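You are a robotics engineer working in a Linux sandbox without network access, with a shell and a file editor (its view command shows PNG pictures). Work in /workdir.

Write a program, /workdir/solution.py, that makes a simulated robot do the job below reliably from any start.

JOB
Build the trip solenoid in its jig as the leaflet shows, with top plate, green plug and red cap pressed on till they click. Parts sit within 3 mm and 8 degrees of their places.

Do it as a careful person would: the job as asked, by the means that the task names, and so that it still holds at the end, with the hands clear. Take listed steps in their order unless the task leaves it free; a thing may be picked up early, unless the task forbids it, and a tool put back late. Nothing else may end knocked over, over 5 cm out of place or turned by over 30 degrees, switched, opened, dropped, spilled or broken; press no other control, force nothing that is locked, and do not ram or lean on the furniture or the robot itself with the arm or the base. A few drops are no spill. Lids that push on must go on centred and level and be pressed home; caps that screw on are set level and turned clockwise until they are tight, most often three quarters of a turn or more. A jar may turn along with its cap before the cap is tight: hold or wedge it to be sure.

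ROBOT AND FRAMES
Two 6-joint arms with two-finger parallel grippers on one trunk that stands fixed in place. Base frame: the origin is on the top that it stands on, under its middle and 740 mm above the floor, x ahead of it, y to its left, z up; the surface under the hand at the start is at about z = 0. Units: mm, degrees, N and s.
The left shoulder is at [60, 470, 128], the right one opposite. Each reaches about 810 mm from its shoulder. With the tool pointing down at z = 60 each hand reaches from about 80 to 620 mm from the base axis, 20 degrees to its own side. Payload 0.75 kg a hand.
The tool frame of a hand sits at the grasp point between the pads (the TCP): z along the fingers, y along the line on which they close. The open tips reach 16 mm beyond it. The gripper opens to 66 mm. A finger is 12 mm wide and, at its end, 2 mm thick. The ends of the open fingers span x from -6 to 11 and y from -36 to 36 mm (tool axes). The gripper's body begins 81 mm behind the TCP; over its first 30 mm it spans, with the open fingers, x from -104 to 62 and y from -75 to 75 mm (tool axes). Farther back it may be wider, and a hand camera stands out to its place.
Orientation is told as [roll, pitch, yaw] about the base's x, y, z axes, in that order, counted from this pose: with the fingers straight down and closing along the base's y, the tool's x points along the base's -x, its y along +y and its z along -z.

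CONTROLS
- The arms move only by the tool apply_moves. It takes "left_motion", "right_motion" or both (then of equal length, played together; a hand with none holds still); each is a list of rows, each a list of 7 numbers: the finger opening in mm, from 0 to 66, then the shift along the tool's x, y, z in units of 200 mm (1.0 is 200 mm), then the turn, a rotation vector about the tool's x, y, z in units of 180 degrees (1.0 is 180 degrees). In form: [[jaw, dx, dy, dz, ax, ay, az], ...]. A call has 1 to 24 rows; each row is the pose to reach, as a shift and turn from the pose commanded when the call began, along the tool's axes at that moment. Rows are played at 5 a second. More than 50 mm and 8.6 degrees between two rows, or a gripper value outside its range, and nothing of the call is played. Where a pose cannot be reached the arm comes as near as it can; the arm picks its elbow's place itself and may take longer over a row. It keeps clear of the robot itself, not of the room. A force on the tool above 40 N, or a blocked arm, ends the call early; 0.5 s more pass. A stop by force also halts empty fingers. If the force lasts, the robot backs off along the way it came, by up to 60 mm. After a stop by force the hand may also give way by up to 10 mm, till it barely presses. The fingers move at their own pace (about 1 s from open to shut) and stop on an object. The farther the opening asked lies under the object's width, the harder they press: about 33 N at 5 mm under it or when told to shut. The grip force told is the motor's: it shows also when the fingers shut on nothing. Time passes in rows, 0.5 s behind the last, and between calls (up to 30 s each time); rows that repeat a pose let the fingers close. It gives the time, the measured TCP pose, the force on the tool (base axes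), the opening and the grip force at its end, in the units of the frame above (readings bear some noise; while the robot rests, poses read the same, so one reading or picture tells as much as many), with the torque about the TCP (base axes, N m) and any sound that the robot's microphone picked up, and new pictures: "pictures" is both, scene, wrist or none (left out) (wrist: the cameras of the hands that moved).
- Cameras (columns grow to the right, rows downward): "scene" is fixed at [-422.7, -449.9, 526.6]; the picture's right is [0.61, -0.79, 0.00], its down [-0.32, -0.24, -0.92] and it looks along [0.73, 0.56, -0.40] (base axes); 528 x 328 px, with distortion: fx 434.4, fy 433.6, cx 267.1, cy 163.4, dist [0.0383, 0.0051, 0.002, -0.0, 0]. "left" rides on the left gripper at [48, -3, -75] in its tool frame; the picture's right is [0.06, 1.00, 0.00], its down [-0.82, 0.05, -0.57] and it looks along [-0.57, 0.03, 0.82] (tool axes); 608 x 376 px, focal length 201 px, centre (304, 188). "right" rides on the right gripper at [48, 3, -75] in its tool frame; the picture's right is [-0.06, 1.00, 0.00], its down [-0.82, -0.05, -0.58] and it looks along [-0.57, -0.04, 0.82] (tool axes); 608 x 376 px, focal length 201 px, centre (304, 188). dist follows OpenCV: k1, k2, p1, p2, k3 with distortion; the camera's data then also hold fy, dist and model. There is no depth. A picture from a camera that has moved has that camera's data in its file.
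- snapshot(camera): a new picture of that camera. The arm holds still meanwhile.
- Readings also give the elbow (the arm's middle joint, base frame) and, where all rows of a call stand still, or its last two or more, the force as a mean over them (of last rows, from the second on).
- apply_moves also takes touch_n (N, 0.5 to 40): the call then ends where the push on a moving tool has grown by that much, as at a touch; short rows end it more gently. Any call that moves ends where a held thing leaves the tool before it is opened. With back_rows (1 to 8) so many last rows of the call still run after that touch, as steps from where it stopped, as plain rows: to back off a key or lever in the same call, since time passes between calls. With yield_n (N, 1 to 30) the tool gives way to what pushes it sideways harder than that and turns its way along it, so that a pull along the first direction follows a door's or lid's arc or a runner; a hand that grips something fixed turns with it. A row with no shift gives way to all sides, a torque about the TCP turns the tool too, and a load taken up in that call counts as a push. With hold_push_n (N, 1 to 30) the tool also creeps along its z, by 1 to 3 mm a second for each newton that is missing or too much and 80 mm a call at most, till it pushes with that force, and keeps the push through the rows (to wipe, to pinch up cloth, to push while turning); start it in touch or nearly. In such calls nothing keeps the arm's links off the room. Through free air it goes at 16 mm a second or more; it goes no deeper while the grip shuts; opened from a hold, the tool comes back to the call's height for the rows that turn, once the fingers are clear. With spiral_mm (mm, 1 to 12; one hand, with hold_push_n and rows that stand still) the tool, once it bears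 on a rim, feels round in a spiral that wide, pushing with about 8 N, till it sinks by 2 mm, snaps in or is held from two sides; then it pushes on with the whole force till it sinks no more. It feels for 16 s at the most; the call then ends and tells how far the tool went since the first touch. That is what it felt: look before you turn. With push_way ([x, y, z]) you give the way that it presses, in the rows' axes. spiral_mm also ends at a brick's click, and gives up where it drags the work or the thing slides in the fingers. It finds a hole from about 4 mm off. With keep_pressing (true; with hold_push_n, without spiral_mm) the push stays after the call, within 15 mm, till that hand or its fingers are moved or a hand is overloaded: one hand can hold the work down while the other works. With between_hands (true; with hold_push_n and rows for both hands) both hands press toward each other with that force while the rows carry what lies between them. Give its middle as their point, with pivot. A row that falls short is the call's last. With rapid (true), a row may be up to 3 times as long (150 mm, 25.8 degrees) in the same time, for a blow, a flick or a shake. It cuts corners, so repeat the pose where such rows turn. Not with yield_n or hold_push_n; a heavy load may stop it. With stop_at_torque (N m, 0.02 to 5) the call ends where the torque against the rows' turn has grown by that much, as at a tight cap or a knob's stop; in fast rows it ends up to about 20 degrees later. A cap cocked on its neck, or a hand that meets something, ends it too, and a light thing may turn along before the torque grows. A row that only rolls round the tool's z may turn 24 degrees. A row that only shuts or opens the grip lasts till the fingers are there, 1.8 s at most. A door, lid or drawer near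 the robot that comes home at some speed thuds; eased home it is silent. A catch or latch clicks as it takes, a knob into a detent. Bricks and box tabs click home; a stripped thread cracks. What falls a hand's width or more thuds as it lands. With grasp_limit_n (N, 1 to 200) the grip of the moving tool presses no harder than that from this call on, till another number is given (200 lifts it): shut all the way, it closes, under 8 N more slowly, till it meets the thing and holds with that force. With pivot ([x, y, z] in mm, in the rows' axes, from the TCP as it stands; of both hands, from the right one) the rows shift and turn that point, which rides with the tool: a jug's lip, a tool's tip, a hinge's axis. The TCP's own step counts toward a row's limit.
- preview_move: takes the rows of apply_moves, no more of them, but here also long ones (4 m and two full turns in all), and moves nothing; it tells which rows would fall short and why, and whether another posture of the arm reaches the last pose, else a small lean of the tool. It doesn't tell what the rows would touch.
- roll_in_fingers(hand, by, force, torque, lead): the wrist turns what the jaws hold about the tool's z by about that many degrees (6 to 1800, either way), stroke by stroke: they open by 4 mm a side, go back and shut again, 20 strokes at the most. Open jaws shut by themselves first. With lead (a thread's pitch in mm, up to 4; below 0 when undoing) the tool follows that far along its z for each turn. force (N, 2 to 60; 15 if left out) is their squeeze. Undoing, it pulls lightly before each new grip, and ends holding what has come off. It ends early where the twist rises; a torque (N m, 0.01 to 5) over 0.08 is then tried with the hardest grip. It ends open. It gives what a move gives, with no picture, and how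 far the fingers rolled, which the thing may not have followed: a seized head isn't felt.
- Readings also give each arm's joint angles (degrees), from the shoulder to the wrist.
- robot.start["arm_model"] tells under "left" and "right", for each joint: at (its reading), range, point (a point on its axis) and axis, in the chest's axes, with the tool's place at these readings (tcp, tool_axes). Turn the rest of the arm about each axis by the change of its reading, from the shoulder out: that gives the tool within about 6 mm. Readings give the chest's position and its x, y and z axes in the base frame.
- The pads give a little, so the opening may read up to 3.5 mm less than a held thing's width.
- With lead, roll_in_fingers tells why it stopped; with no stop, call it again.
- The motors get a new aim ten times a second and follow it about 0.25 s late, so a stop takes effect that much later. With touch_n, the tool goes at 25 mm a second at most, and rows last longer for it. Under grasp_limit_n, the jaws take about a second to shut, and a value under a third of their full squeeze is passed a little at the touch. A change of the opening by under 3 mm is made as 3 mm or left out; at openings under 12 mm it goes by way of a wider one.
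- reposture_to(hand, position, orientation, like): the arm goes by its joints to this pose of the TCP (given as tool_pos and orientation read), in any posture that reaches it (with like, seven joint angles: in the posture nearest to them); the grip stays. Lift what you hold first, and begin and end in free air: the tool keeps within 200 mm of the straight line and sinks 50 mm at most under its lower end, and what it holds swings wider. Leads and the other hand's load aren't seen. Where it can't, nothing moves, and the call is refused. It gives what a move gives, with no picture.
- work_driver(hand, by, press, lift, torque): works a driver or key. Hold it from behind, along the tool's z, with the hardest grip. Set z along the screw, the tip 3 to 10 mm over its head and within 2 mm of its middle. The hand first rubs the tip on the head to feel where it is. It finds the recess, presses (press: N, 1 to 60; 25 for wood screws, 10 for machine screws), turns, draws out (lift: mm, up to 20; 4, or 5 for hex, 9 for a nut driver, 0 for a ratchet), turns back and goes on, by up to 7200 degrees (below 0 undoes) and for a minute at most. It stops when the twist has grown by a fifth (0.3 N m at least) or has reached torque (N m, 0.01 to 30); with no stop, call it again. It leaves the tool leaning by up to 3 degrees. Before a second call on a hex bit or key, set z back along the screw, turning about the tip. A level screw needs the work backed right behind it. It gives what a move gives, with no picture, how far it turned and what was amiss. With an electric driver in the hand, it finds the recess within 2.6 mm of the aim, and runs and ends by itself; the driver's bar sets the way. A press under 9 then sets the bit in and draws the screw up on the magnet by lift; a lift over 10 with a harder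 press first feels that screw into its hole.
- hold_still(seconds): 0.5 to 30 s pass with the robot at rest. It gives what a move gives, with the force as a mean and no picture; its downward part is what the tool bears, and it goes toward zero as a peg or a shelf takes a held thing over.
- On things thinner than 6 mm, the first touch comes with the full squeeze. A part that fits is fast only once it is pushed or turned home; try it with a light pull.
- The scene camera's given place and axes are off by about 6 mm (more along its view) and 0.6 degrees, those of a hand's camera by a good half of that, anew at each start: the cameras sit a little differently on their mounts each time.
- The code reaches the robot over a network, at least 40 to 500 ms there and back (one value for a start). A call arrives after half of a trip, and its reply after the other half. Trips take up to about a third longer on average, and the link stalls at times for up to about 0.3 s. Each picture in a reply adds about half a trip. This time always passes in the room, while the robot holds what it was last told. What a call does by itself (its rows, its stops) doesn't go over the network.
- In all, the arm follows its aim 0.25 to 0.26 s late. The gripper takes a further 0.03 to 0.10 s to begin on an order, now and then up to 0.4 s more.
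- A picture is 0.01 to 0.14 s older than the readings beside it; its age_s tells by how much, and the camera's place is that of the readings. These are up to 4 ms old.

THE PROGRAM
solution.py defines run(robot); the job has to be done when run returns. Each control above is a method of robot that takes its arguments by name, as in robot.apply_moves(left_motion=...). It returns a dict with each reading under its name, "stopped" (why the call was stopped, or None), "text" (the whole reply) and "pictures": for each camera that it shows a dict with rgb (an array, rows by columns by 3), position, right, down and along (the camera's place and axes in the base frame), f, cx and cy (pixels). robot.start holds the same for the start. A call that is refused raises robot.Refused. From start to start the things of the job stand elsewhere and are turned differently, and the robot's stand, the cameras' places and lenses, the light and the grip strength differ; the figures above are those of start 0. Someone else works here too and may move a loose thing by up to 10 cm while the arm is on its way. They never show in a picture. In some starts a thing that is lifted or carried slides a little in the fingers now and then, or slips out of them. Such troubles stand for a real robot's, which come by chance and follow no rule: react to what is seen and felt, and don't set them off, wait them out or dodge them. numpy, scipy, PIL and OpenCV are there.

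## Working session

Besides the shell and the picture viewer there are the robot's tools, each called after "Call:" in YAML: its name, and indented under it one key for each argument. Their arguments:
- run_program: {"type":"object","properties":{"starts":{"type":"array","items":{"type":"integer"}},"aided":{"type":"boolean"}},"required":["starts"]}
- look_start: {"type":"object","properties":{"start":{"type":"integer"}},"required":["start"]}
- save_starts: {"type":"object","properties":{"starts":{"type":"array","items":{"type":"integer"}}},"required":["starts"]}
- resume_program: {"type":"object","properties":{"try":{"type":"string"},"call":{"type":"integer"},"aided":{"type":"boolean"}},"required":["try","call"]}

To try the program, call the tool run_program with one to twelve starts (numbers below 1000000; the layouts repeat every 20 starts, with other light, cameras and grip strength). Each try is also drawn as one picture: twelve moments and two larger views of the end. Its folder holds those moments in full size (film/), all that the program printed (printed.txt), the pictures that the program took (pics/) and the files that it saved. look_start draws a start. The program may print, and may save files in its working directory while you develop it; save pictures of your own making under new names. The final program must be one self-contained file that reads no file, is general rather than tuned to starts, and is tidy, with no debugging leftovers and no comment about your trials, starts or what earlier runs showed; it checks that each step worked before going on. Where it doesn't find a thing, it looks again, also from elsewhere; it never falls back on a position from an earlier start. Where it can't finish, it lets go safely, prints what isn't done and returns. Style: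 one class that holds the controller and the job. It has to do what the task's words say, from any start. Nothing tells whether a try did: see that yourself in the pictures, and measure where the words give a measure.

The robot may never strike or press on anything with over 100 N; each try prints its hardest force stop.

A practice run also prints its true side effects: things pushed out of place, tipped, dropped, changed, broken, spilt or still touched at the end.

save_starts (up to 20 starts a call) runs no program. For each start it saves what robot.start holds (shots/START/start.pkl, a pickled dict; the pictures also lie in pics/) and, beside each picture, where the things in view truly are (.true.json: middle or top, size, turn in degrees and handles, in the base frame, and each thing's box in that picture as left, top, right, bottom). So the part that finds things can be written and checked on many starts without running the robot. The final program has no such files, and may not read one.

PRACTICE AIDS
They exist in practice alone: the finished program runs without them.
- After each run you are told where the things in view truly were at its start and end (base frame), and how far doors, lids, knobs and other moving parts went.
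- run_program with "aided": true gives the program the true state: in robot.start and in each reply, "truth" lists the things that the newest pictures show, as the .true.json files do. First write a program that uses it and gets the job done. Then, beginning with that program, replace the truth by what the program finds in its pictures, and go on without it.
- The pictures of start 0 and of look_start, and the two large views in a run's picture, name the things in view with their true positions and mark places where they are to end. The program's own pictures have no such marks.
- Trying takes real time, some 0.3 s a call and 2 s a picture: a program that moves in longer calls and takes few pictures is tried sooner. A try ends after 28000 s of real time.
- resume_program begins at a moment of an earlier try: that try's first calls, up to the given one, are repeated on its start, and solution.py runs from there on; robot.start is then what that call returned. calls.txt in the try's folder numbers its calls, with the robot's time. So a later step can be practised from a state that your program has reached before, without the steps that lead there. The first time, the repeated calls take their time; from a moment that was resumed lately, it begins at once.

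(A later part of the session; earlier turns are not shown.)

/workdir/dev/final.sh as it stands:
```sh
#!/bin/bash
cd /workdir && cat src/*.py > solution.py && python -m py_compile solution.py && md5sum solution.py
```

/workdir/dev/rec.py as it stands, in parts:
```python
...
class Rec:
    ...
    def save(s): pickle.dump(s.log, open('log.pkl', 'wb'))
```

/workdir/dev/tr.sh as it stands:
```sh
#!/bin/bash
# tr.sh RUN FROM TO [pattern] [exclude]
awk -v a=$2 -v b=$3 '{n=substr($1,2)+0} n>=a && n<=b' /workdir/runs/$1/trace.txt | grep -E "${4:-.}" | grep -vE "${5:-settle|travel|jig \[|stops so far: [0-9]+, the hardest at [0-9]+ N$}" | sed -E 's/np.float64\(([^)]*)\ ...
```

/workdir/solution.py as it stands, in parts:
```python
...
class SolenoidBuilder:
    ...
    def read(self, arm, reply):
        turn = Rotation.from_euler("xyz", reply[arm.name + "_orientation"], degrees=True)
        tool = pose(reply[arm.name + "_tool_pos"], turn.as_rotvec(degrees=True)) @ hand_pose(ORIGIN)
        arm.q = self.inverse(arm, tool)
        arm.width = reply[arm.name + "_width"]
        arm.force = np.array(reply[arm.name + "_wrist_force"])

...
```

```bash
cd /workdir; N=$(grep "does not go in" runs/045_start421/trace.txt | head -1 | sed -E 's/^\[([0-9]+)\].*/\1/'); M=$(grep "DROPPED spring" runs/045_start421/trace.txt | head -1 | sed -E 's/^\[([0-9]+)\].*/\1/'); echo $M $N; W=200 dev/tr.sh 045_start421 $M $((M+62)) 'EXAMINE|PLAN|track|hold|FEEL|SLID|let_go|THREAD|SETBACK' | head -40; echo ....;  W=200 dev/tr.sh 045_start421 $((N-4)) $((N+40)) 'EXAMINE|PLAN|hold|FEEL|SLID|let_go|THREAD|SETBACK|descend' | head -24
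```

```text
83 233
[83] advance SETBACK injected drop of the spring
[93] EXAMINE spring [420.48 -104.59 6.8 ] -> [427.06 -98.54 0. ] up [-0. -0. 1.] [{1: 0.49, 0: 0.49}, {1: 0.42, 0: 0.54}] truth@93 [430, -97, 7] z[-3, 16] tilt90 yaw158.0
[93] PLAN spring right seats cost 4.2 tilt 0
[95] track spring [425.1 -98.73 -0.33] moved [-1.96 -0.19 -0.33 -0. ] score 0.36 sup 0.47/104 truth@95 [430, -97, 7] z[-3, 16] tilt90 yaw158.0
[96] track spring [422.99 -100.49 -0.01] moved [-2.11 -1.76 0.32 -0. ] score 0.31 sup 0.47/104 truth@96 [430, -97, 7] z[-3, 16] tilt90 yaw158.0
[97] track spring [422.98 -101.5 -0.54] moved [-0.01 -1.01 -0.53 -0. ] score 0.28 sup 0.48/102 truth@97 [430, -97, 7] z[-3, 16] tilt90 yaw158.0
[100] hold w12.3 [1.2 0.16 22.66] axis [0.32 0.15] d [0.23 0.21 0. -0.1 0.11 -0.03] sup 0.47/81 truth@100 [429, -96, 7] z[-2, 16] tilt90 yaw-179.0
[101] hold w12.3 [1.3 0.24 22.66] axis [0.27 0.2 ] d [0.1 0.09 0. 0.04 0.06 -0.01] sup 0.41/81 truth@101 [429, -97, 40] z[30, 49] tilt90 yaw-179.0
[102] hold w12.3 [1.44 0.23 22.66] axis [-0.02 0.33] d [0.14 -0.01 0.01 0.13 0.28 0. ] sup 0.47/80 truth@102 [350, -46, 83] z[74, 92] tilt90 yaw-180.0
[109] FEEL spring [0.06 0. -0.12] rise -0.18
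[110] hold w12.3 [1.58 0.1 22.54] axis [-0.12 0.33] d [0.08 -0.13 0. 0. 0.1 0.02] sup 0.52/81 truth@110 [351, -44, 51] z[42, 60] tilt90 yaw-178.0
[121] hold w12.3 [1.32 -0.09 22.54] axis [0.07 0.14] d [-0.26 -0.2 -0. -0.19 -0.19 0.03] sup 0.56/81 truth@121 [351, -45, 52] z[43, 62] tilt91 yaw-178.0
[137] hold w12.0 [1.49 -0.09 22.55] axis [-0.18 0.11] d [0.17 0. 0. -0.04 0.25 0. ] sup 0.54/78 truth@137 [351, -45, 53] z[43, 62] tilt90 yaw-179.0
....
[233] descend 45.3 to 36.9 short 4.3 xy [0.66 0.64 0.15 -0.04 -0.07] F [1.4 3.5 0.3]
[233] thread SETBACK the spring does not go in
[233] advance SETBACK the spring does not go in
[237] hold w12.3 [1.18 0.2 22.54] axis [0.36 0.32] d [-0.42 -0.04 -0.01 0.02 -0.03 0.01] sup 0.46/83 truth@237 [432, -92, 61] z[51, 71] tilt95 yaw-170.0
[240] descend 6.5 to -4.5 short 4.2 xy [0.52 0.54 -0.17 -0.08 -0.18] F [2.7 2.2 -0.7]
[241] descend -0.3 to -7.5 short 6.9 xy [0.86 0.99 -0.07 -0.19 -0.18] F [-3.9 -3.9 -0.1]
[244] let_go spring truth@244 [435, -93, 7] z[-3, 16] tilt90 yaw180.0
[247] EXAMINE spring [427.92 -97.55 0. ] -> [432.04 -83.53 6.8 ] up [-0.01 -1. -0. ] [{0: 0.3, 1: 0.55}, {0: 0.24, 1: 0.38}] truth@247 [435, -93, 7] z[-3, 16] tilt90 yaw180.0
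[247] PLAN spring right [280. -240. 6.8] cost 15.4 tilt 0
[254] hold w15.6 [0.91 -7.5 14.04] axis [0. 57.3] d [-0.47 0.39 -0.02 0.06 -0.03 -0.16] sup 0.61/72 truth@254 [435, -93, 7] z[-2, 16] tilt89 yaw177.0
[255] hold w15.6 [0.88 -7.38 14.08] axis [-0.23 57.29] d [-0.04 0.12 0.04 -0.32 -0. 0.23] sup 0.64/72 truth@255 [434, -94, 43] z[33, 52] tilt89 yaw177.0
[257] hold w15.6 [1.05 -7.42 14.08] axis [-0.38 57.29] d [0.17 -0.04 -0. 0.09 0.01 0.15] sup 0.40/72 truth@257 [285, -230, 69] z[59, 78] tilt88 yaw23.0
[260] descend 11.3 to 2.3 short 2.5 xy [0.19 -0.07 -0.48 0.32 0.12] F [-0.3 0. -1.9]
[261] descend 4.8 to -0.7 short 5.2 xy [0.86 0.24 -0.48 0.32 0.02] F [-2.1 0.1 0.5]
[264] let_go spring truth@264 [288, -230, 7] z[-3, 16] tilt90 yaw29.0
[264] PLAN spring right [280. -240. 0.] cost 9.5 tilt 40
[271] hold w12.0 [8.05 0.03 20.82] axis [-44.08 -0.06] d [-0.01 0.02 -0.03 -0.01 0.24 -0. ] sup 0.49/76 truth@271 [288, -229, 7] z[-2, 16] tilt90 yaw41.0
[272] hold w12.0 [8. 0.08 20.81] axis [-44.16 -0.08] d [-0.05 0.06 -0.01 -0.02 0.13 -0. ] sup 0.48/77 truth@272 [288, -230, 41] z[32, 50] tilt90 yaw40.0
```

```bash
cd /workdir; N=$(grep "cannot reach" runs/045_start422/trace.txt | head -1 | sed -E 's/^\[([0-9]+)\].*/\1/'); W=200 dev/tr.sh 045_start422 $((N-14)) $((N+12)) . 'jig \[' | head -40
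```

```text
[141] descend 76.7 to 67.2 short 3.6 xy [0.23 0.67 -0.89 0.12 0.04] F [0.6 1.7 -1.7]
[142] descend 70.8 to 64.2 short 5.5 xy [0.62 0.4 -1.09 0.12 0.03] F [1.9 5.4 1.4]
[148] settle [-0.13 1.76 4.87] -> [-0.62 -0.75 -3.42 -0.81 -0.17 0.03] 5 calls
[149] descend 78.6 to 67.2 short 5.5 xy [0.34 0.41 -0.08 0.5 -0.04] F [-2.7 -12.2 -6.6]
[151] descend 74.1 to 67.2 short 4.9 xy [1.07 1.34 -0.08 0.5 -0.04] F [-2.7 -12. -8.2]
[154] settle [-0.88 -2.29 1.4 ] -> [-0.1 -0.06 0.14 0.57 -0.61 0.06] 2 calls
[155] hold w39.6 [1.75 -0.31 50.66] axis [0.4 0.48] d [-0.11 -0.19 -0.16 0.3 -0.63 0.2 ] sup 0.38/325 truth@155 [192, 53, 101] z[75, 127] tilt6 yaw-90.0
[155] SLID [-3.15 -0.48 49.3 ] axis [6.64 0.68] d [-5.01 -0.36 -1.52 0.49 -6.89 0.19] sup 0.82
[155] settle SETBACK the right arm cannot reach a pose
[155] thread SETBACK the right arm cannot reach a pose
[155] advance SETBACK the right arm cannot reach a pose
[160] travel right [283.78 -152.14 104.38] err [-0.05 0.2 -0.92]
[160] hold w39.6 [-1.72 0.07 49.53] axis [4.77 0.07] d [1.43 0.55 0.23 -0.6 1.88 -0.21] sup 0.74/296 truth@160 [294, -139, 81] z[56, 106] tilt3 yaw150.0
[162] settle [0.73 -1.8 -8.03] -> [0.84 0.12 0.62 0.19 -0.22 -0.06] 1 calls
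[163] descend 4.4 to -4.5 short 4.5 xy [0.84 0.33 -0.38 0.11 0.07] F [1.3 0.5 -3.1]
[164] descend 0.0 to -7.5 short 6.7 xy [0.64 0.18 -0.32 0.2 0.18] F [2. 3. -0.7]
[167] let_go coil truth@167 [295, -138, 24] z[0, 48] tilt0 yaw151.0
[167] track coil [282.35 -149.38 -0.46] moved [0.13 1.22 -0.51 0.17] score 0.72 sup 0.83/344 truth@167 [295, -138, 24] z[0, 48] tilt0 yaw151.0
```

```bash
cd /workdir; grep -h "EXAMINE spring" runs/0{38,39,42,43,44,45}_*/trace.txt 2>/dev/null | sed -E 's/.*up \[[^]]* ([-0-9.]+) *\] /\1 /; s/truth@[0-9]+ //; s/z\[[^]]*\]//' | cut -c1-130; echo; grep -h "track spring" runs/03[67]_*/trace.txt | grep tilt0 | sed -E 's/.*score ([0-9.]+) sup ([0-9.]+).*/\1 \2/' | python -c "
import sys,numpy as np; a=np.loadtxt(sys.stdin); print(len(a),np.percentile(a,[0,5,25,50,90],axis=0).round(2).T)"
```

```text
-0. [{0: 0.33, 1: 0.46}, {0: 0.38, 1: 0.51}] [350.0, -126.0, 7.0]  tilt90 yaw36.0
1. [{1: 0.68, 0: 0.75}, {1: 0.34, 0: 0.49}] [448.0, -57.0, 8.0]  tilt0 yaw110.0
[87]   EXAMINE spring [125.71 -68.6    0.  ] -> None [] [59.0, -123.0, 8.0]  tilt0 yaw2.0
1. [{1: 0.59, 0: 0.67}, {1: 0.33, 0: 0.51}] [59.0, -123.0, 8.0]  tilt0 yaw2.0
[111]   EXAMINE spring [185.27 313.41   0.  ] -> None [] [250.0, 383.0, 8.0]  tilt0 yaw75.0
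1. [{1: 0.54, 0: 0.75}, {1: 0.29, 0: 0.53}] [250.0, 383.0, 8.0]  tilt0 yaw75.0
0. [{0: 0.28, 1: 0.48}, {1: 0.34}] [134.0, 71.0, 7.0]  tilt90 yaw-76.0
[108]   EXAMINE spring [319.62 223.6    0.  ] -> None [] [337.0, 121.0, 8.0]  tilt0 yaw-165.0
1. [{1: 0.5, 0: 0.48}, {1: 0.36, 0: 0.42}] [337.0, 121.0, 8.0]  tilt0 yaw-165.0
-0. [{0: 0.29, 1: 0.5}, {1: 0.42}] [326.0, 136.0, 7.0]  tilt90 yaw-149.0
0. [{0: 0.29, 1: 0.55}, {1: 0.52}] [326.0, 136.0, 7.0]  tilt90 yaw-149.0
1. [{1: 0.63, 0: 0.7}, {1: 0.37, 0: 0.47}] [216.0, 150.0, 8.0]  tilt0 yaw130.0
1. [{1: 0.51, 0: 0.55}, {1: 0.25, 0: 0.43}] [160.0, -92.0, 8.0]  tilt0 yaw-100.0
-0. [{0: 0.46, 1: 0.63}, {1: 0.42, 0: 0.25}] [283.0, -186.0, 7.0]  tilt90 yaw1.0
1. [{1: 0.7, 0: 0.7}, {1: 0.4, 0: 0.5}] [359.0, 198.0, 8.0]  tilt0 yaw111.0
1. [{1: 0.69, 0: 0.82}, {1: 0.3, 0: 0.49}] [325.0, 175.0, 8.0]  tilt0 yaw-137.0
1. [{1: 0.67, 0: 0.69}, {1: 0.29, 0: 0.41}] [183.0, -162.0, 8.0]  tilt0 yaw121.0
-0. [{0: 0.27, 1: 0.62}, {1: 0.42}] [355.0, -135.0, 7.0]  tilt90 yaw-22.0
1. [{1: 0.49, 0: 0.49}, {1: 0.42, 0: 0.54}] [430.0, -97.0, 7.0]  tilt90 yaw158.0
-0. [{0: 0.3, 1: 0.55}, {0: 0.24, 1: 0.38}] [435.0, -93.0, 7.0]  tilt90 yaw180.0
[57]   EXAMINE spring [160.44 324.74   0.  ] -> None [] [163.0, 327.0, 8.0]  tilt180 yaw68.0
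[58]   EXAMINE spring [159.21 326.69   0.  ] -> None [] [163.0, 327.0, 8.0]  tilt180 yaw68.0
1. [{1: 0.72, 0: 0.73}, {1: 0.29, 0: 0.54}] [163.0, 327.0, 8.0]  tilt180 yaw68.0

100 [[0.29 0.33 0.4  0.45 0.59]
 [0.42 0.48 0.56 0.64 0.79]]
```

```bash
cd /workdir; dev/final.sh; awk 'length>120' solution.py; wc -l solution.py; grep -nE "truth|open\(|pickle|print\(" solution.py; python - <<'EOF'
import ast,re
s=open('/workdir/solution.py').read(); t=ast.parse(s)
names=[n.name for n in ast.walk(t) if isinstance(n,(ast.FunctionDef,ast.ClassDef))]+[x.id for n in t.body if isinstance(n,ast.Assign) for tg in n.targets for x in ast.walk(tg) if isinstance(x,ast.Name)]
print('used once only:',[n for n in names if len(re.findall(r'\b%s\b'%n,s))<2])
EOF
rm -rf dev/src_ctx10b; cp -r src dev/src_ctx10b
```

```text
2c48dec052a6c1185e0141d6d39e8f8e  solution.py
1683 solution.py
1648:                print(f"Trying again: {trouble}")
1671:            print("The solenoid is built.")
1674:            print(f"Not done, as {trouble}. Still to be put in: {missing}.")
used once only: ['__init__']
```

Call:
run_program:
  starts: [500,501,502,503,504,505,506,507,508,509]

```text
start 500: the program ran to its end; ended at 735 s after 317 calls; force stops 0; side effects: none; picture: runs/046_start500/film.png
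truly, at the start (base frame, mm): iron core middle [272.0, 44.0, 16.0], turned -66.0 degrees; return spring middle [360.0, -120.0, 8.0], turned -20.0 degrees; solenoid coil middle [215.0, 229.0, 24.0], turned 73.0 degrees; solenoid plunger middle [143.0, -105.0, 24.0], turned 98.0 degrees; top plate middle [342.0, -270.0, 8.0], turned 27.0 degrees; terminal plug middle [338.0, -73.0, 7.0], turned -34.0 degrees; striker cap middle [209.0, -145.0, 9.0], turned 147.0 degrees; solenoid yoke middle [342.0, 50.0, 41.0], turned -90.0 degrees; leaflet middle [604.0, 113.0, 133.0], turned -105.0 degrees
truly, at the end (base frame, mm): solenoid coil middle [341.0, 49.0, 40.0], turned -89.0 degrees; top plate middle [350.0, 50.0, 73.0], turned 90.0 degrees; terminal plug middle [320.0, 49.0, 43.0], turned 91.0 degrees; striker cap middle [350.0, 49.0, 99.0], turned 162.0 degrees; solenoid yoke middle [342.0, 50.0, 41.0], turned -90.0 degrees
The solenoid is built.

start 501: the program ran to its end; ended at 743 s after 319 calls; force stops 0; side effects: none; picture: runs/046_start501/film.png
truly, at the start (base frame, mm): iron core middle [322.0, -225.0, 16.0], turned 76.0 degrees; solenoid coil middle [393.0, -152.0, 24.0], turned -98.0 degrees; solenoid plunger middle [454.0, 47.0, 24.0], turned -45.0 degrees; top plate middle [282.0, 68.0, 8.0], turned 133.0 degrees; terminal plug middle [300.0, -323.0, 7.0], turned 109.0 degrees; striker cap middle [203.0, -162.0, 9.0], turned 32.0 degrees; solenoid yoke middle [342.0, -50.0, 41.0], turned -90.0 degrees; leaflet middle [580.0, -152.0, 133.0], turned -90.0 degrees
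truly, at the end (base frame, mm): solenoid coil middle [340.0, -50.0, 40.0], turned -89.0 degrees; solenoid plunger middle [350.0, -49.0, 76.0], turned -90.0 degrees; top plate middle [350.0, -50.0, 73.0], turned 90.0 degrees; terminal plug middle [319.0, -50.0, 43.0], turned -90.0 degrees; striker cap middle [350.0, -49.0, 99.0], turned 30.0 degrees; solenoid yoke middle [342.0, -50.0, 41.0], turned -90.0 degrees; leaflet middle [580.0, -152.0, 133.0], turned -90.0 degrees
Trying again: the spring is not where it was
The solenoid is built.

start 502: the program ran to its end; ended at 658 s after 305 calls; force stops 0; side effects: none; picture: runs/046_start502/film.png
truly, at the start (base frame, mm): iron core middle [110.0, 66.0, 16.0], turned -39.0 degrees; return spring middle [201.0, -65.0, 8.0], turned 69.0 degrees; solenoid coil middle [150.0, 153.0, 24.0], turned -83.0 degrees; solenoid plunger middle [130.0, -40.0, 24.0], turned 27.0 degrees; top plate middle [174.0, -142.0, 8.0], turned -160.0 degrees; terminal plug middle [69.0, -135.0, 7.0], turned 129.0 degrees; striker cap middle [279.0, -60.0, 9.0], turned -19.0 degrees; leaflet middle [443.0, 58.0, 133.0], turned -85.0 degrees; solenoid yoke middle [192.0, 50.0, 41.0], turned -90.0 degrees
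truly, at the end (base frame, mm): solenoid coil middle [192.0, 50.0, 40.0], turned -90.0 degrees; solenoid plunger middle [201.0, 50.0, 76.0], turned 46.0 degrees; top plate middle [200.0, 50.0, 73.0], turned -90.0 degrees; terminal plug middle [170.0, 50.0, 43.0], turned -90.0 degrees; striker cap middle [201.0, 50.0, 99.0], turned -4.0 degrees; solenoid yoke middle [192.0, 50.0, 41.0], turned -90.0 degrees; leaflet middle [443.0, 58.0, 133.0], turned -85.0 degrees
Trying again: the coil is not where it was
The solenoid is built.

start 503: the program ran to its end; ended at 617 s after 249 calls; force stops 0; side effects: none; picture: runs/046_start503/film.png
truly, at the start (base frame, mm): iron core middle [149.0, 104.0, 16.0], turned 14.0 degrees; return spring middle [337.0, 121.0, 8.0], turned -165.0 degrees; solenoid coil middle [312.0, 199.0, 24.0], turned 176.0 degrees; solenoid plunger middle [293.0, 130.0, 24.0], turned 119.0 degrees; top plate middle [105.0, -124.0, 8.0], turned -163.0 degrees; terminal plug middle [274.0, -36.0, 7.0], turned 30.0 degrees; striker cap middle [417.0, 191.0, 9.0], turned -47.0 degrees; solenoid yoke middle [342.0, 50.0, 41.0], turned -90.0 degrees; leaflet middle [572.0, 102.0, 133.0], turned -88.0 degrees
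truly, at the end (base frame, mm): solenoid coil middle [341.0, 49.0, 40.0], turned -90.0 degrees; top plate middle [350.0, 50.0, 73.0], turned -90.0 degrees; terminal plug middle [320.0, 49.0, 43.0], turned 90.0 degrees; striker cap middle [351.0, 49.0, 99.0], turned -47.0 degrees; solenoid yoke middle [342.0, 50.0, 41.0], turned -90.0 degrees
The solenoid is built.

start 504: the program ran to its end; ended at 567 s after 251 calls; force stops 0; side effects: none; picture: runs/046_start504/film.png
truly, at the start (base frame, mm): iron core middle [179.0, 149.0, 16.0], turned 39.0 degrees; return spring middle [130.0, -70.0, 8.0], turned -1.0 degrees; solenoid coil middle [194.0, 274.0, 24.0], turned -114.0 degrees; solenoid plunger middle [287.0, -105.0, 24.0], turned -133.0 degrees; top plate middle [196.0, -123.0, 8.0], turned -7.0 degrees; terminal plug middle [249.0, 146.0, 7.0], turned -174.0 degrees; striker cap middle [315.0, 45.0, 9.0], turned -74.0 degrees; solenoid yoke middle [242.0, 50.0, 41.0], turned -90.0 degrees; leaflet middle [470.0, 108.0, 133.0], turned -86.0 degrees
truly, at the end (base frame, mm): solenoid coil middle [241.0, 49.0, 40.0], turned -88.0 degrees; top plate middle [250.0, 50.0, 73.0], turned 91.0 degrees; terminal plug middle [220.0, 49.0, 43.0], turned -88.0 degrees; striker cap middle [251.0, 50.0, 99.0], turned 31.0 degrees; leaflet middle [470.0, 108.0, 133.0], turned -86.0 degrees; solenoid yoke middle [242.0, 50.0, 41.0], turned -90.0 degrees
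The solenoid is built.

start 505: the program ran to its end; ended at 663 s after 272 calls; force stops 0; side effects: none; picture: runs/046_start505/film.png
truly, at the start (base frame, mm): iron core middle [373.0, 36.0, 16.0], turned -145.0 degrees; return spring middle [189.0, 315.0, 8.0], turned 73.0 degrees; solenoid coil middle [249.0, -24.0, 24.0], turned -160.0 degrees; solenoid plunger middle [356.0, -138.0, 24.0], turned 170.0 degrees; top plate middle [355.0, -65.0, 8.0], turned 74.0 degrees; terminal plug middle [301.0, -156.0, 7.0], turned 43.0 degrees; striker cap middle [144.0, -157.0, 9.0], turned 36.0 degrees; solenoid yoke middle [292.0, 100.0, 41.0], turned -90.0 degrees; leaflet middle [567.0, 101.0, 133.0], turned -101.0 degrees
truly, at the end (base frame, mm): solenoid coil middle [291.0, 99.0, 40.0], turned -89.0 degrees; top plate middle [300.0, 100.0, 73.0], turned 90.0 degrees; terminal plug middle [270.0, 99.0, 43.0], turned 91.0 degrees; striker cap middle [300.0, 99.0, 99.0], turned 37.0 degrees; solenoid yoke middle [292.0, 100.0, 41.0], turned -90.0 degrees
The solenoid is built.

start 506: the program ran to its end; ended at 623 s after 272 calls; force stops 0; side effects: none; picture: runs/046_start506/film.png
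truly, at the start (base frame, mm): iron core middle [348.0, -21.0, 16.0], turned 105.0 degrees; return spring middle [146.0, 73.0, 8.0], turned -129.0 degrees; solenoid coil middle [201.0, 176.0, 24.0], turned 112.0 degrees; solenoid plunger middle [313.0, 231.0, 24.0], turned -156.0 degrees; top plate middle [216.0, -147.0, 8.0], turned 154.0 degrees; terminal plug middle [253.0, -62.0, 7.0], turned 168.0 degrees; striker cap middle [200.0, -10.0, 9.0], turned -29.0 degrees; solenoid yoke middle [292.0, 50.0, 41.0], turned -90.0 degrees; leaflet middle [550.0, -17.0, 133.0], turned -90.0 degrees
truly, at the end (base frame, mm): solenoid coil middle [291.0, 49.0, 40.0], turned -88.0 degrees; top plate middle [300.0, 50.0, 73.0], turned 90.0 degrees; terminal plug middle [270.0, 49.0, 43.0], turned -88.0 degrees; striker cap middle [300.0, 50.0, 99.0], turned -29.0 degrees; solenoid yoke middle [292.0, 50.0, 41.0], turned -90.0 degrees
The solenoid is built.

start 507: the program ran to its end; ended at 585 s after 256 calls; force stops 0; side effects: none; picture: runs/046_start507/film.png
truly, at the start (base frame, mm): iron core middle [152.0, -17.0, 16.0], turned 154.0 degrees; return spring middle [414.0, 336.0, 8.0], turned -41.0 degrees; solenoid coil middle [155.0, 91.0, 24.0], turned 127.0 degrees; solenoid plunger middle [420.0, 50.0, 24.0], turned 151.0 degrees; top plate middle [375.0, -103.0, 8.0], turned 34.0 degrees; terminal plug middle [313.0, 147.0, 7.0], turned -69.0 degrees; striker cap middle [234.0, -74.0, 9.0], turned -47.0 degrees; solenoid yoke middle [342.0, 50.0, 41.0], turned -90.0 degrees; leaflet middle [587.0, -4.0, 133.0], turned -85.0 degrees
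truly, at the end (base frame, mm): solenoid coil middle [341.0, 50.0, 40.0], turned -91.0 degrees; top plate middle [350.0, 50.0, 73.0], turned 90.0 degrees; terminal plug middle [319.0, 50.0, 43.0], turned 89.0 degrees; striker cap middle [350.0, 50.0, 99.0], turned 58.0 degrees; solenoid yoke middle [342.0, 50.0, 41.0], turned -90.0 degrees
The solenoid is built.

start 508: the program ran to its end; ended at 608 s after 262 calls; force stops 0; side effects: none; picture: runs/046_start508/film.png
truly, at the start (base frame, mm): iron core middle [105.0, 74.0, 16.0], turned 6.0 degrees; return spring middle [217.0, 147.0, 8.0], turned 126.0 degrees; solenoid coil middle [265.0, 254.0, 24.0], turned -72.0 degrees; solenoid plunger middle [133.0, -150.0, 24.0], turned 41.0 degrees; top plate middle [323.0, -111.0, 8.0], turned 71.0 degrees; terminal plug middle [211.0, 81.0, 7.0], turned 49.0 degrees; striker cap middle [303.0, -203.0, 9.0], turned 47.0 degrees; solenoid yoke middle [292.0, 0.0, 41.0], turned -90.0 degrees; leaflet middle [556.0, -40.0, 133.0], turned -79.0 degrees
truly, at the end (base frame, mm): solenoid coil middle [292.0, 0.0, 40.0], turned -90.0 degrees; solenoid plunger middle [301.0, 0.0, 76.0], turned 26.0 degrees; top plate middle [300.0, 0.0, 73.0], turned 90.0 degrees; terminal plug middle [270.0, 0.0, 43.0], turned 90.0 degrees; striker cap middle [301.0, 0.0, 99.0], turned 78.0 degrees
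The solenoid is built.

start 509: the program ran to its end; ended at 915 s after 337 calls; force stops 0; side effects: none; picture: runs/046_start509/film.png
truly, at the start (base frame, mm): iron core middle [385.0, 138.0, 16.0], turned 114.0 degrees; return spring middle [244.0, 110.0, 8.0], turned 8.0 degrees; solenoid coil middle [403.0, 216.0, 24.0], turned 111.0 degrees; solenoid plunger middle [329.0, -101.0, 24.0], turned 144.0 degrees; top plate middle [405.0, -116.0, 8.0], turned -81.0 degrees; terminal plug middle [198.0, -207.0, 7.0], turned 141.0 degrees; striker cap middle [316.0, -153.0, 9.0], turned -153.0 degrees; solenoid yoke middle [342.0, 50.0, 41.0], turned -90.0 degrees; leaflet middle [615.0, 59.0, 133.0], turned -100.0 degrees
truly, at the end (base frame, mm): solenoid coil middle [341.0, 49.0, 40.0], turned -88.0 degrees; top plate middle [350.0, 50.0, 73.0], turned -91.0 degrees; terminal plug middle [320.0, 49.0, 43.0], turned -88.0 degrees; striker cap middle [350.0, 49.0, 99.0], turned -123.0 degrees; solenoid yoke middle [342.0, 50.0, 41.0], turned -90.0 degrees
Trying again: the left arm was stopped (stopped in row 8 (left hand): the held thing left the tool; the commanded pose is now the measured one)
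Trying again: the spring is not where it was
The solenoid is built.
```

View /workdir/runs/046_start509/film.png

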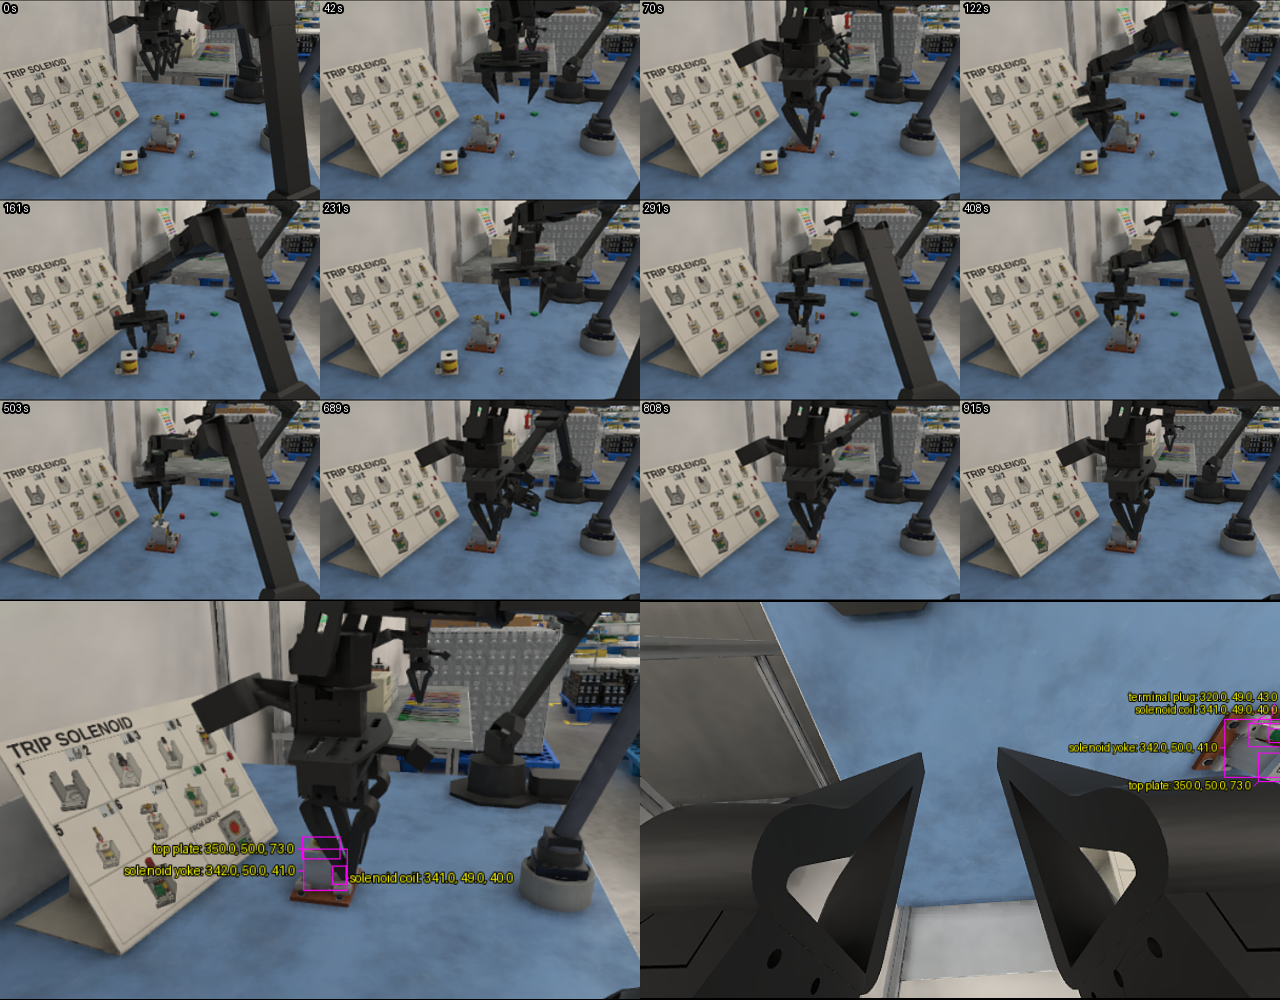

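Call:
run_program:
  starts: [510,511,512,513,514,515,516,517,518,519]

```text
start 510: the program ran to its end; ended at 609 s after 252 calls; force stops 0; side effects: none; picture: runs/047_start510/film.png
truly, at the start (base frame, mm): iron core middle [394.0, 145.0, 16.0], turned 83.0 degrees; return spring middle [299.0, 371.0, 8.0], turned 137.0 degrees; solenoid coil middle [133.0, 211.0, 24.0], turned 111.0 degrees; solenoid plunger middle [294.0, 251.0, 24.0], turned 31.0 degrees; top plate middle [155.0, 38.0, 8.0], turned 106.0 degrees; terminal plug middle [166.0, 117.0, 7.0], turned -2.0 degrees; striker cap middle [274.0, -228.0, 9.0], turned 133.0 degrees; solenoid yoke middle [292.0, 100.0, 41.0], turned -90.0 degrees; leaflet middle [540.0, 65.0, 133.0], turned -94.0 degrees
truly, at the end (base frame, mm): solenoid coil middle [291.0, 100.0, 40.0], turned -90.0 degrees; top plate middle [300.0, 100.0, 73.0], turned 90.0 degrees; terminal plug middle [269.0, 100.0, 43.0], turned 91.0 degrees; striker cap middle [299.0, 100.0, 99.0], turned 163.0 degrees; solenoid yoke middle [291.0, 100.0, 41.0], turned -90.0 degrees
Trying again: the left arm was stopped (stopped in row 6 (left hand): the held thing left the tool; the commanded pose is now the measured one)
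The solenoid is built.

start 511: the program ran to its end; ended at 615 s after 281 calls; force stops 0; side effects: none; picture: runs/047_start511/film.png
truly, at the start (base frame, mm): iron core middle [255.0, 126.0, 16.0], turned -3.0 degrees; return spring middle [376.0, 297.0, 8.0], turned -54.0 degrees; solenoid coil middle [326.0, 229.0, 24.0], turned -180.0 degrees; solenoid plunger middle [280.0, 194.0, 24.0], turned 11.0 degrees; top plate middle [402.0, -42.0, 8.0], turned -159.0 degrees; terminal plug middle [202.0, 24.0, 7.0], turned -168.0 degrees; striker cap middle [271.0, 54.0, 9.0], turned -86.0 degrees; solenoid yoke middle [342.0, 100.0, 41.0], turned -90.0 degrees; leaflet middle [612.0, 115.0, 133.0], turned -74.0 degrees
truly, at the end (base frame, mm): solenoid coil middle [341.0, 100.0, 40.0], turned -89.0 degrees; top plate middle [350.0, 100.0, 73.0], turned -90.0 degrees; terminal plug middle [319.0, 99.0, 43.0], turned 92.0 degrees; striker cap middle [350.0, 100.0, 99.0], turned -157.0 degrees; solenoid yoke middle [341.0, 100.0, 41.0], turned -90.0 degrees
The solenoid is built.

start 512: the program ran to its end; ended at 734 s after 302 calls; force stops 0; side effects: none; picture: runs/047_start512/film.png
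truly, at the start (base frame, mm): iron core middle [361.0, 92.0, 16.0], turned -15.0 degrees; return spring middle [284.0, -49.0, 8.0], turned -177.0 degrees; solenoid coil middle [380.0, 185.0, 24.0], turned -142.0 degrees; solenoid plunger middle [276.0, 112.0, 24.0], turned -126.0 degrees; top plate middle [128.0, -261.0, 8.0], turned -29.0 degrees; terminal plug middle [355.0, -260.0, 7.0], turned -36.0 degrees; striker cap middle [168.0, -189.0, 9.0], turned 5.0 degrees; solenoid yoke middle [342.0, -50.0, 41.0], turned -90.0 degrees; leaflet middle [594.0, -81.0, 133.0], turned -91.0 degrees
truly, at the end (base frame, mm): solenoid coil middle [340.0, -50.0, 40.0], turned -89.0 degrees; solenoid plunger middle [350.0, -50.0, 76.0], turned -156.0 degrees; top plate middle [350.0, -50.0, 73.0], turned -90.0 degrees; terminal plug middle [319.0, -50.0, 43.0], turned 90.0 degrees; striker cap middle [350.0, -50.0, 99.0], turned 0.0 degrees; solenoid yoke middle [342.0, -50.0, 41.0], turned -90.0 degrees
Trying again: the coil is not where it was
The solenoid is built.

start 513: the program ran to its end; ended at 632 s after 259 calls; force stops 0; side effects: none; picture: runs/047_start513/film.png
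truly, at the start (base frame, mm): iron core middle [204.0, 187.0, 16.0], turned 54.0 degrees; return spring middle [162.0, -102.0, 8.0], turned -108.0 degrees; solenoid coil middle [286.0, 210.0, 24.0], turned 86.0 degrees; solenoid plunger middle [8.0, 116.0, 24.0], turned 135.0 degrees; top plate middle [300.0, -105.0, 8.0], turned -121.0 degrees; terminal plug middle [320.0, 91.0, 7.0], turned -29.0 degrees; striker cap middle [110.0, 123.0, 9.0], turned 58.0 degrees; leaflet middle [492.0, 141.0, 133.0], turned -84.0 degrees; solenoid yoke middle [242.0, 100.0, 41.0], turned -90.0 degrees
truly, at the end (base frame, mm): solenoid coil middle [241.0, 100.0, 40.0], turned -91.0 degrees; top plate middle [250.0, 100.0, 73.0], turned -90.0 degrees; terminal plug middle [220.0, 101.0, 43.0], turned 90.0 degrees; striker cap middle [250.0, 100.0, 99.0], turned 59.0 degrees; solenoid yoke middle [242.0, 100.0, 41.0], turned -90.0 degrees; leaflet middle [492.0, 141.0, 133.0], turned -84.0 degrees
The solenoid is built.

start 514: the program ran to its end; ended at 631 s after 291 calls; force stops 0; side effects: none; picture: runs/047_start514/film.png
truly, at the start (base frame, mm): iron core middle [422.0, -39.0, 16.0], turned 72.0 degrees; return spring middle [281.0, -146.0, 8.0], turned 19.0 degrees; solenoid coil middle [389.0, 183.0, 24.0], turned -37.0 degrees; solenoid plunger middle [211.0, -190.0, 24.0], turned -82.0 degrees; top plate middle [429.0, -410.0, 8.0], turned 167.0 degrees; terminal plug middle [267.0, -392.0, 7.0], turned -96.0 degrees; striker cap middle [430.0, -325.0, 9.0], turned 29.0 degrees; solenoid yoke middle [342.0, -100.0, 41.0], turned -90.0 degrees; leaflet middle [594.0, -23.0, 133.0], turned -97.0 degrees
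truly, at the end (base frame, mm): solenoid coil middle [341.0, -100.0, 40.0], turned -90.0 degrees; solenoid plunger middle [350.0, -100.0, 76.0], turned -97.0 degrees; top plate middle [350.0, -100.0, 73.0], turned -90.0 degrees; terminal plug middle [319.0, -100.0, 43.0], turned 90.0 degrees; striker cap middle [350.0, -100.0, 99.0], turned 89.0 degrees; solenoid yoke middle [341.0, -100.0, 41.0], turned -90.0 degrees
The solenoid is built.

start 515: the program ran to its end; ended at 752 s after 329 calls; force stops 0; side effects: none; picture: runs/047_start515/film.png
truly, at the start (base frame, mm): iron core middle [106.0, -14.0, 16.0], turned -18.0 degrees; return spring middle [227.0, 64.0, 8.0], turned -14.0 degrees; solenoid coil middle [303.0, 205.0, 24.0], turned 76.0 degrees; solenoid plunger middle [385.0, -168.0, 24.0], turned 13.0 degrees; top plate middle [193.0, -108.0, 8.0], turned 5.0 degrees; terminal plug middle [293.0, 89.0, 7.0], turned 104.0 degrees; striker cap middle [490.0, -197.0, 9.0], turned -16.0 degrees; leaflet middle [509.0, 108.0, 133.0], turned -82.0 degrees; solenoid yoke middle [292.0, 0.0, 41.0], turned -90.0 degrees
truly, at the end (base frame, mm): solenoid coil middle [291.0, -1.0, 40.0], turned -88.0 degrees; solenoid plunger middle [300.0, 0.0, 76.0], turned 24.0 degrees; top plate middle [300.0, 0.0, 73.0], turned -90.0 degrees; terminal plug middle [269.0, -1.0, 43.0], turned -90.0 degrees; striker cap middle [300.0, 0.0, 99.0], turned 119.0 degrees; leaflet middle [509.0, 108.0, 133.0], turned -82.0 degrees
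Trying again: the plunger is not held as it seems
The solenoid is built.

start 516: the program ran to its end; ended at 560 s after 261 calls; force stops 0; side effects: none; picture: runs/047_start516/film.png
truly, at the start (base frame, mm): iron core middle [181.0, 285.0, 16.0], turned -70.0 degrees; return spring middle [360.0, 198.0, 8.0], turned 119.0 degrees; solenoid coil middle [398.0, 453.0, 24.0], turned 42.0 degrees; solenoid plunger middle [452.0, 171.0, 24.0], turned 124.0 degrees; top plate middle [274.0, -17.0, 8.0], turned -103.0 degrees; terminal plug middle [426.0, -214.0, 7.0], turned -31.0 degrees; striker cap middle [158.0, -102.0, 9.0], turned -113.0 degrees; solenoid yoke middle [342.0, 100.0, 41.0], turned -90.0 degrees
truly, at the end (base frame, mm): solenoid coil middle [340.0, 100.0, 40.0], turned -89.0 degrees; top plate middle [350.0, 100.0, 73.0], turned -90.0 degrees; terminal plug middle [319.0, 100.0, 43.0], turned 90.0 degrees; striker cap middle [349.0, 101.0, 99.0], turned 117.0 degrees; solenoid yoke middle [341.0, 100.0, 41.0], turned -90.0 degrees
The solenoid is built.

start 517: the program ran to its end; ended at 632 s after 258 calls; force stops 0; side effects: none; picture: runs/047_start517/film.png
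truly, at the start (base frame, mm): iron core middle [121.0, 1.0, 16.0], turned -112.0 degrees; return spring middle [165.0, -81.0, 8.0], turned -177.0 degrees; solenoid coil middle [121.0, 72.0, 24.0], turned -50.0 degrees; solenoid plunger middle [180.0, -30.0, 24.0], turned -102.0 degrees; top plate middle [215.0, -139.0, 8.0], turned 180.0 degrees; terminal plug middle [254.0, -30.0, 7.0], turned -166.0 degrees; striker cap middle [144.0, -129.0, 9.0], turned -177.0 degrees; leaflet middle [452.0, -3.0, 133.0], turned -107.0 degrees; solenoid yoke middle [242.0, 50.0, 41.0], turned -90.0 degrees
truly, at the end (base frame, mm): solenoid coil middle [241.0, 50.0, 40.0], turned -90.0 degrees; solenoid plunger middle [249.0, 50.0, 76.0], turned -87.0 degrees; top plate middle [250.0, 50.0, 73.0], turned 90.0 degrees; terminal plug middle [220.0, 50.0, 43.0], turned 89.0 degrees; solenoid yoke middle [241.0, 50.0, 41.0], turned -90.0 degrees
The solenoid is built.

start 518: the program ran to its end; ended at 757 s after 300 calls; force stops 0; side effects: none; picture: runs/047_start518/film.png
truly, at the start (base frame, mm): iron core middle [238.0, -14.0, 16.0], turned 37.0 degrees; return spring middle [328.0, 173.0, 8.0], turned -121.0 degrees; solenoid coil middle [266.0, 147.0, 24.0], turned 121.0 degrees; solenoid plunger middle [285.0, -135.0, 24.0], turned 27.0 degrees; top plate middle [397.0, -65.0, 8.0], turned -32.0 degrees; terminal plug middle [189.0, 98.0, 7.0], turned 60.0 degrees; striker cap middle [280.0, -75.0, 9.0], turned 97.0 degrees; solenoid yoke middle [342.0, 50.0, 41.0], turned -90.0 degrees; leaflet middle [588.0, 15.0, 133.0], turned -82.0 degrees
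truly, at the end (base frame, mm): solenoid coil middle [341.0, 50.0, 40.0], turned -89.0 degrees; top plate middle [350.0, 50.0, 73.0], turned 90.0 degrees; terminal plug middle [320.0, 50.0, 43.0], turned 91.0 degrees; striker cap middle [351.0, 50.0, 99.0], turned 118.0 degrees; solenoid yoke middle [342.0, 50.0, 41.0], turned -90.0 degrees
The solenoid is built.

start 519: the program ran to its end; ended at 637 s after 262 calls; force stops 0; side effects: none; picture: runs/047_start519/film.png
truly, at the start (base frame, mm): iron core middle [111.0, -153.0, 16.0], turned 78.0 degrees; return spring middle [183.0, -160.0, 8.0], turned 127.0 degrees; solenoid coil middle [95.0, 138.0, 24.0], turned -85.0 degrees; solenoid plunger middle [301.0, -119.0, 24.0], turned -52.0 degrees; top plate middle [244.0, -210.0, 8.0], turned 177.0 degrees; terminal plug middle [174.0, -339.0, 7.0], turned -1.0 degrees; striker cap middle [191.0, -271.0, 9.0], turned 53.0 degrees; leaflet middle [456.0, -125.0, 133.0], turned -83.0 degrees; solenoid yoke middle [242.0, -100.0, 41.0], turned -90.0 degrees
truly, at the end (base frame, mm): solenoid coil middle [241.0, -100.0, 40.0], turned -91.0 degrees; solenoid plunger middle [250.0, -100.0, 76.0], turned -155.0 degrees; top plate middle [250.0, -100.0, 73.0], turned -90.0 degrees; terminal plug middle [220.0, -100.0, 43.0], turned -91.0 degrees; striker cap middle [250.0, -100.0, 99.0], turned 67.0 degrees; solenoid yoke middle [242.0, -100.0, 41.0], turned -90.0 degrees; leaflet middle [456.0, -125.0, 133.0], turned -83.0 degrees
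The solenoid is built.
```

```bash
cd /workdir; python - <<'EOF'
import glob,json
from PIL import Image, ImageDraw
def pics(run): return sorted(glob.glob(f'runs/{run}/pics/*.png'),key=lambda f:int(f.split('/')[-1].split('_')[0]))
runs=[f'046_start{s}' for s in range(500,510)]+[f'047_start{s}' for s in range(510,520)]
M=Image.new('RGB',(5*280,4*230))
for i,r in enumerate(runs):
    im=Image.open(pics(r)[-1]).convert('RGB').crop((204,70,404,234)).resize((280,230),Image.LANCZOS).point(lambda v:255*(v/255)**.75); ImageDraw.Draw(im).text((4,4),r[-3:],fill='yellow'); M.paste(im,(i%5*280,i//5*230))
M.save('pics/ends.png')
EOF
grep -nE "stopped|left the tool" runs/047_start510/calls.txt runs/046_start509/calls.txt | head; ls runs/047_start517/film
```

```text
00_0s.png
01_24s.png
02_52s.png
03_95s.png
04_123s.png
05_155s.png
06_195s.png
07_243s.png
08_303s.png
09_427s.png
10_536s.png
11_632s.png
```

View /workdir/runs/047_start517/film.png

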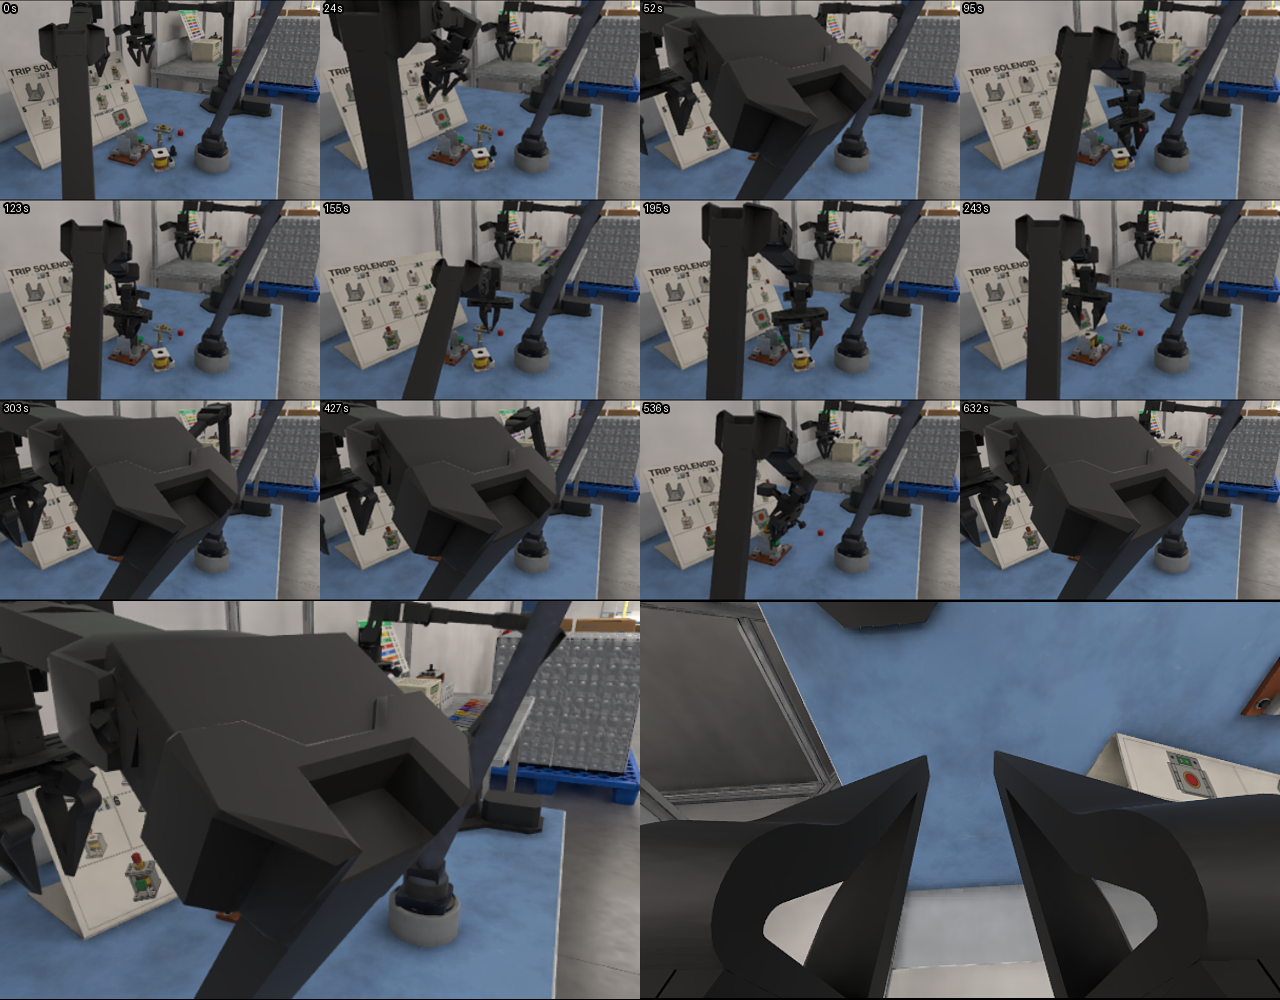

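View /workdir/pics/ends.png

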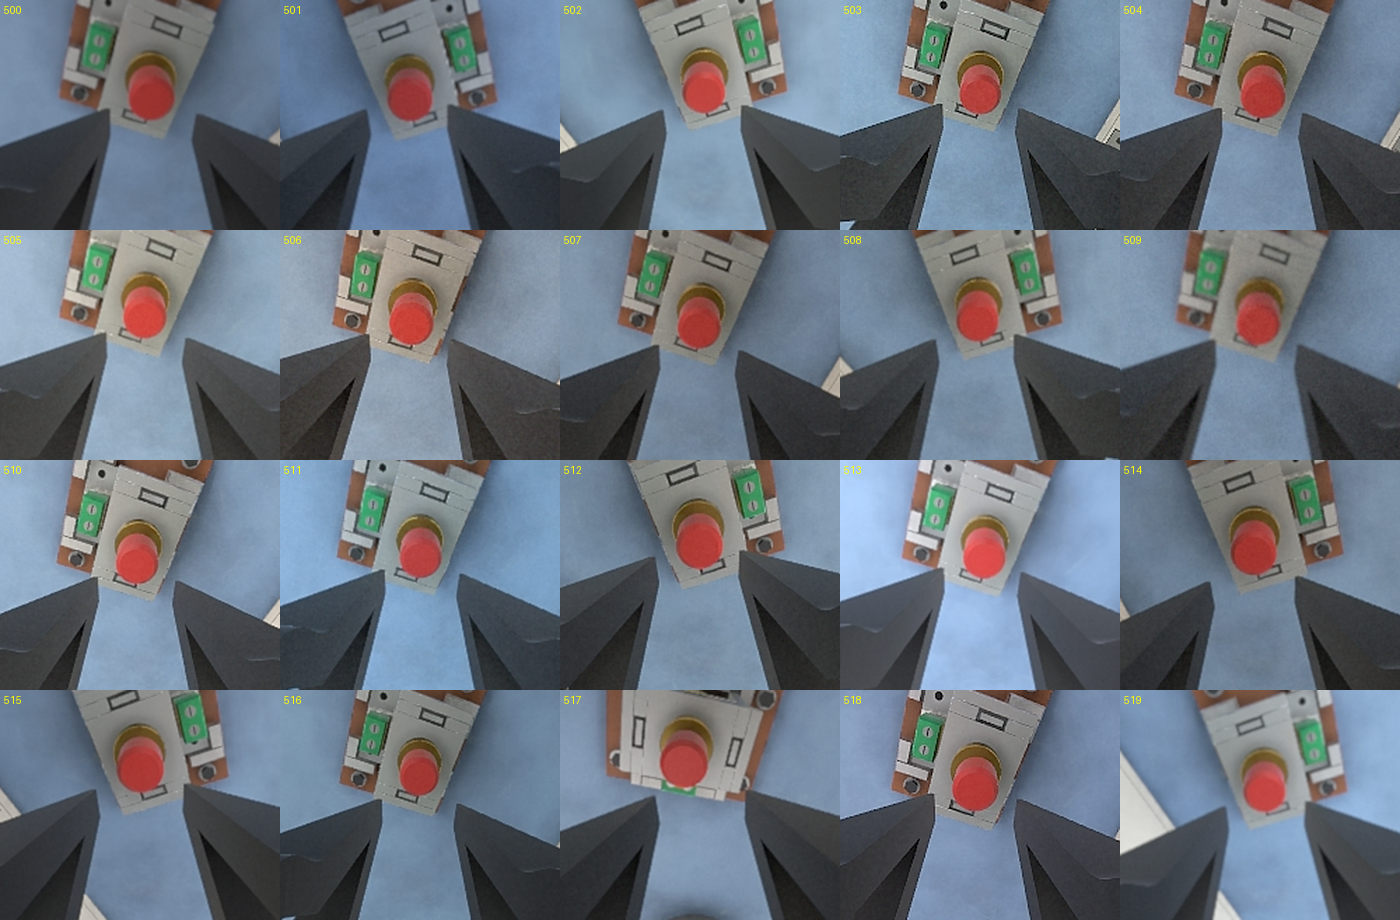

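```bash
cd /workdir; python - <<'EOF'
import glob,json
from PIL import Image, ImageDraw
def pics(run): return sorted(glob.glob(f'runs/{run}/pics/*.png'),key=lambda f:int(f.split('/')[-1].split('_')[0]))[19:]
for r,out in (('047_start515','a'),('047_start510','b')):
    fs=pics(r); print(len(fs)); fs=fs[:72]
    M=Image.new('RGB',(12*125,6*110))
    for i,f in enumerate(fs):
        im=Image.open(f).convert('RGB').crop((214,80,394,238)).resize((125,110),Image.LANCZOS).point(lambda v:255*(v/255)**.75); ImageDraw.Draw(im).text((2,2),f.split('/')[-1][:5],fill='yellow'); M.paste(im,(i%12*125,i//12*110))
    M.save(f'pics/seq_{out}.png')
EOF
```

```text
100
86
```

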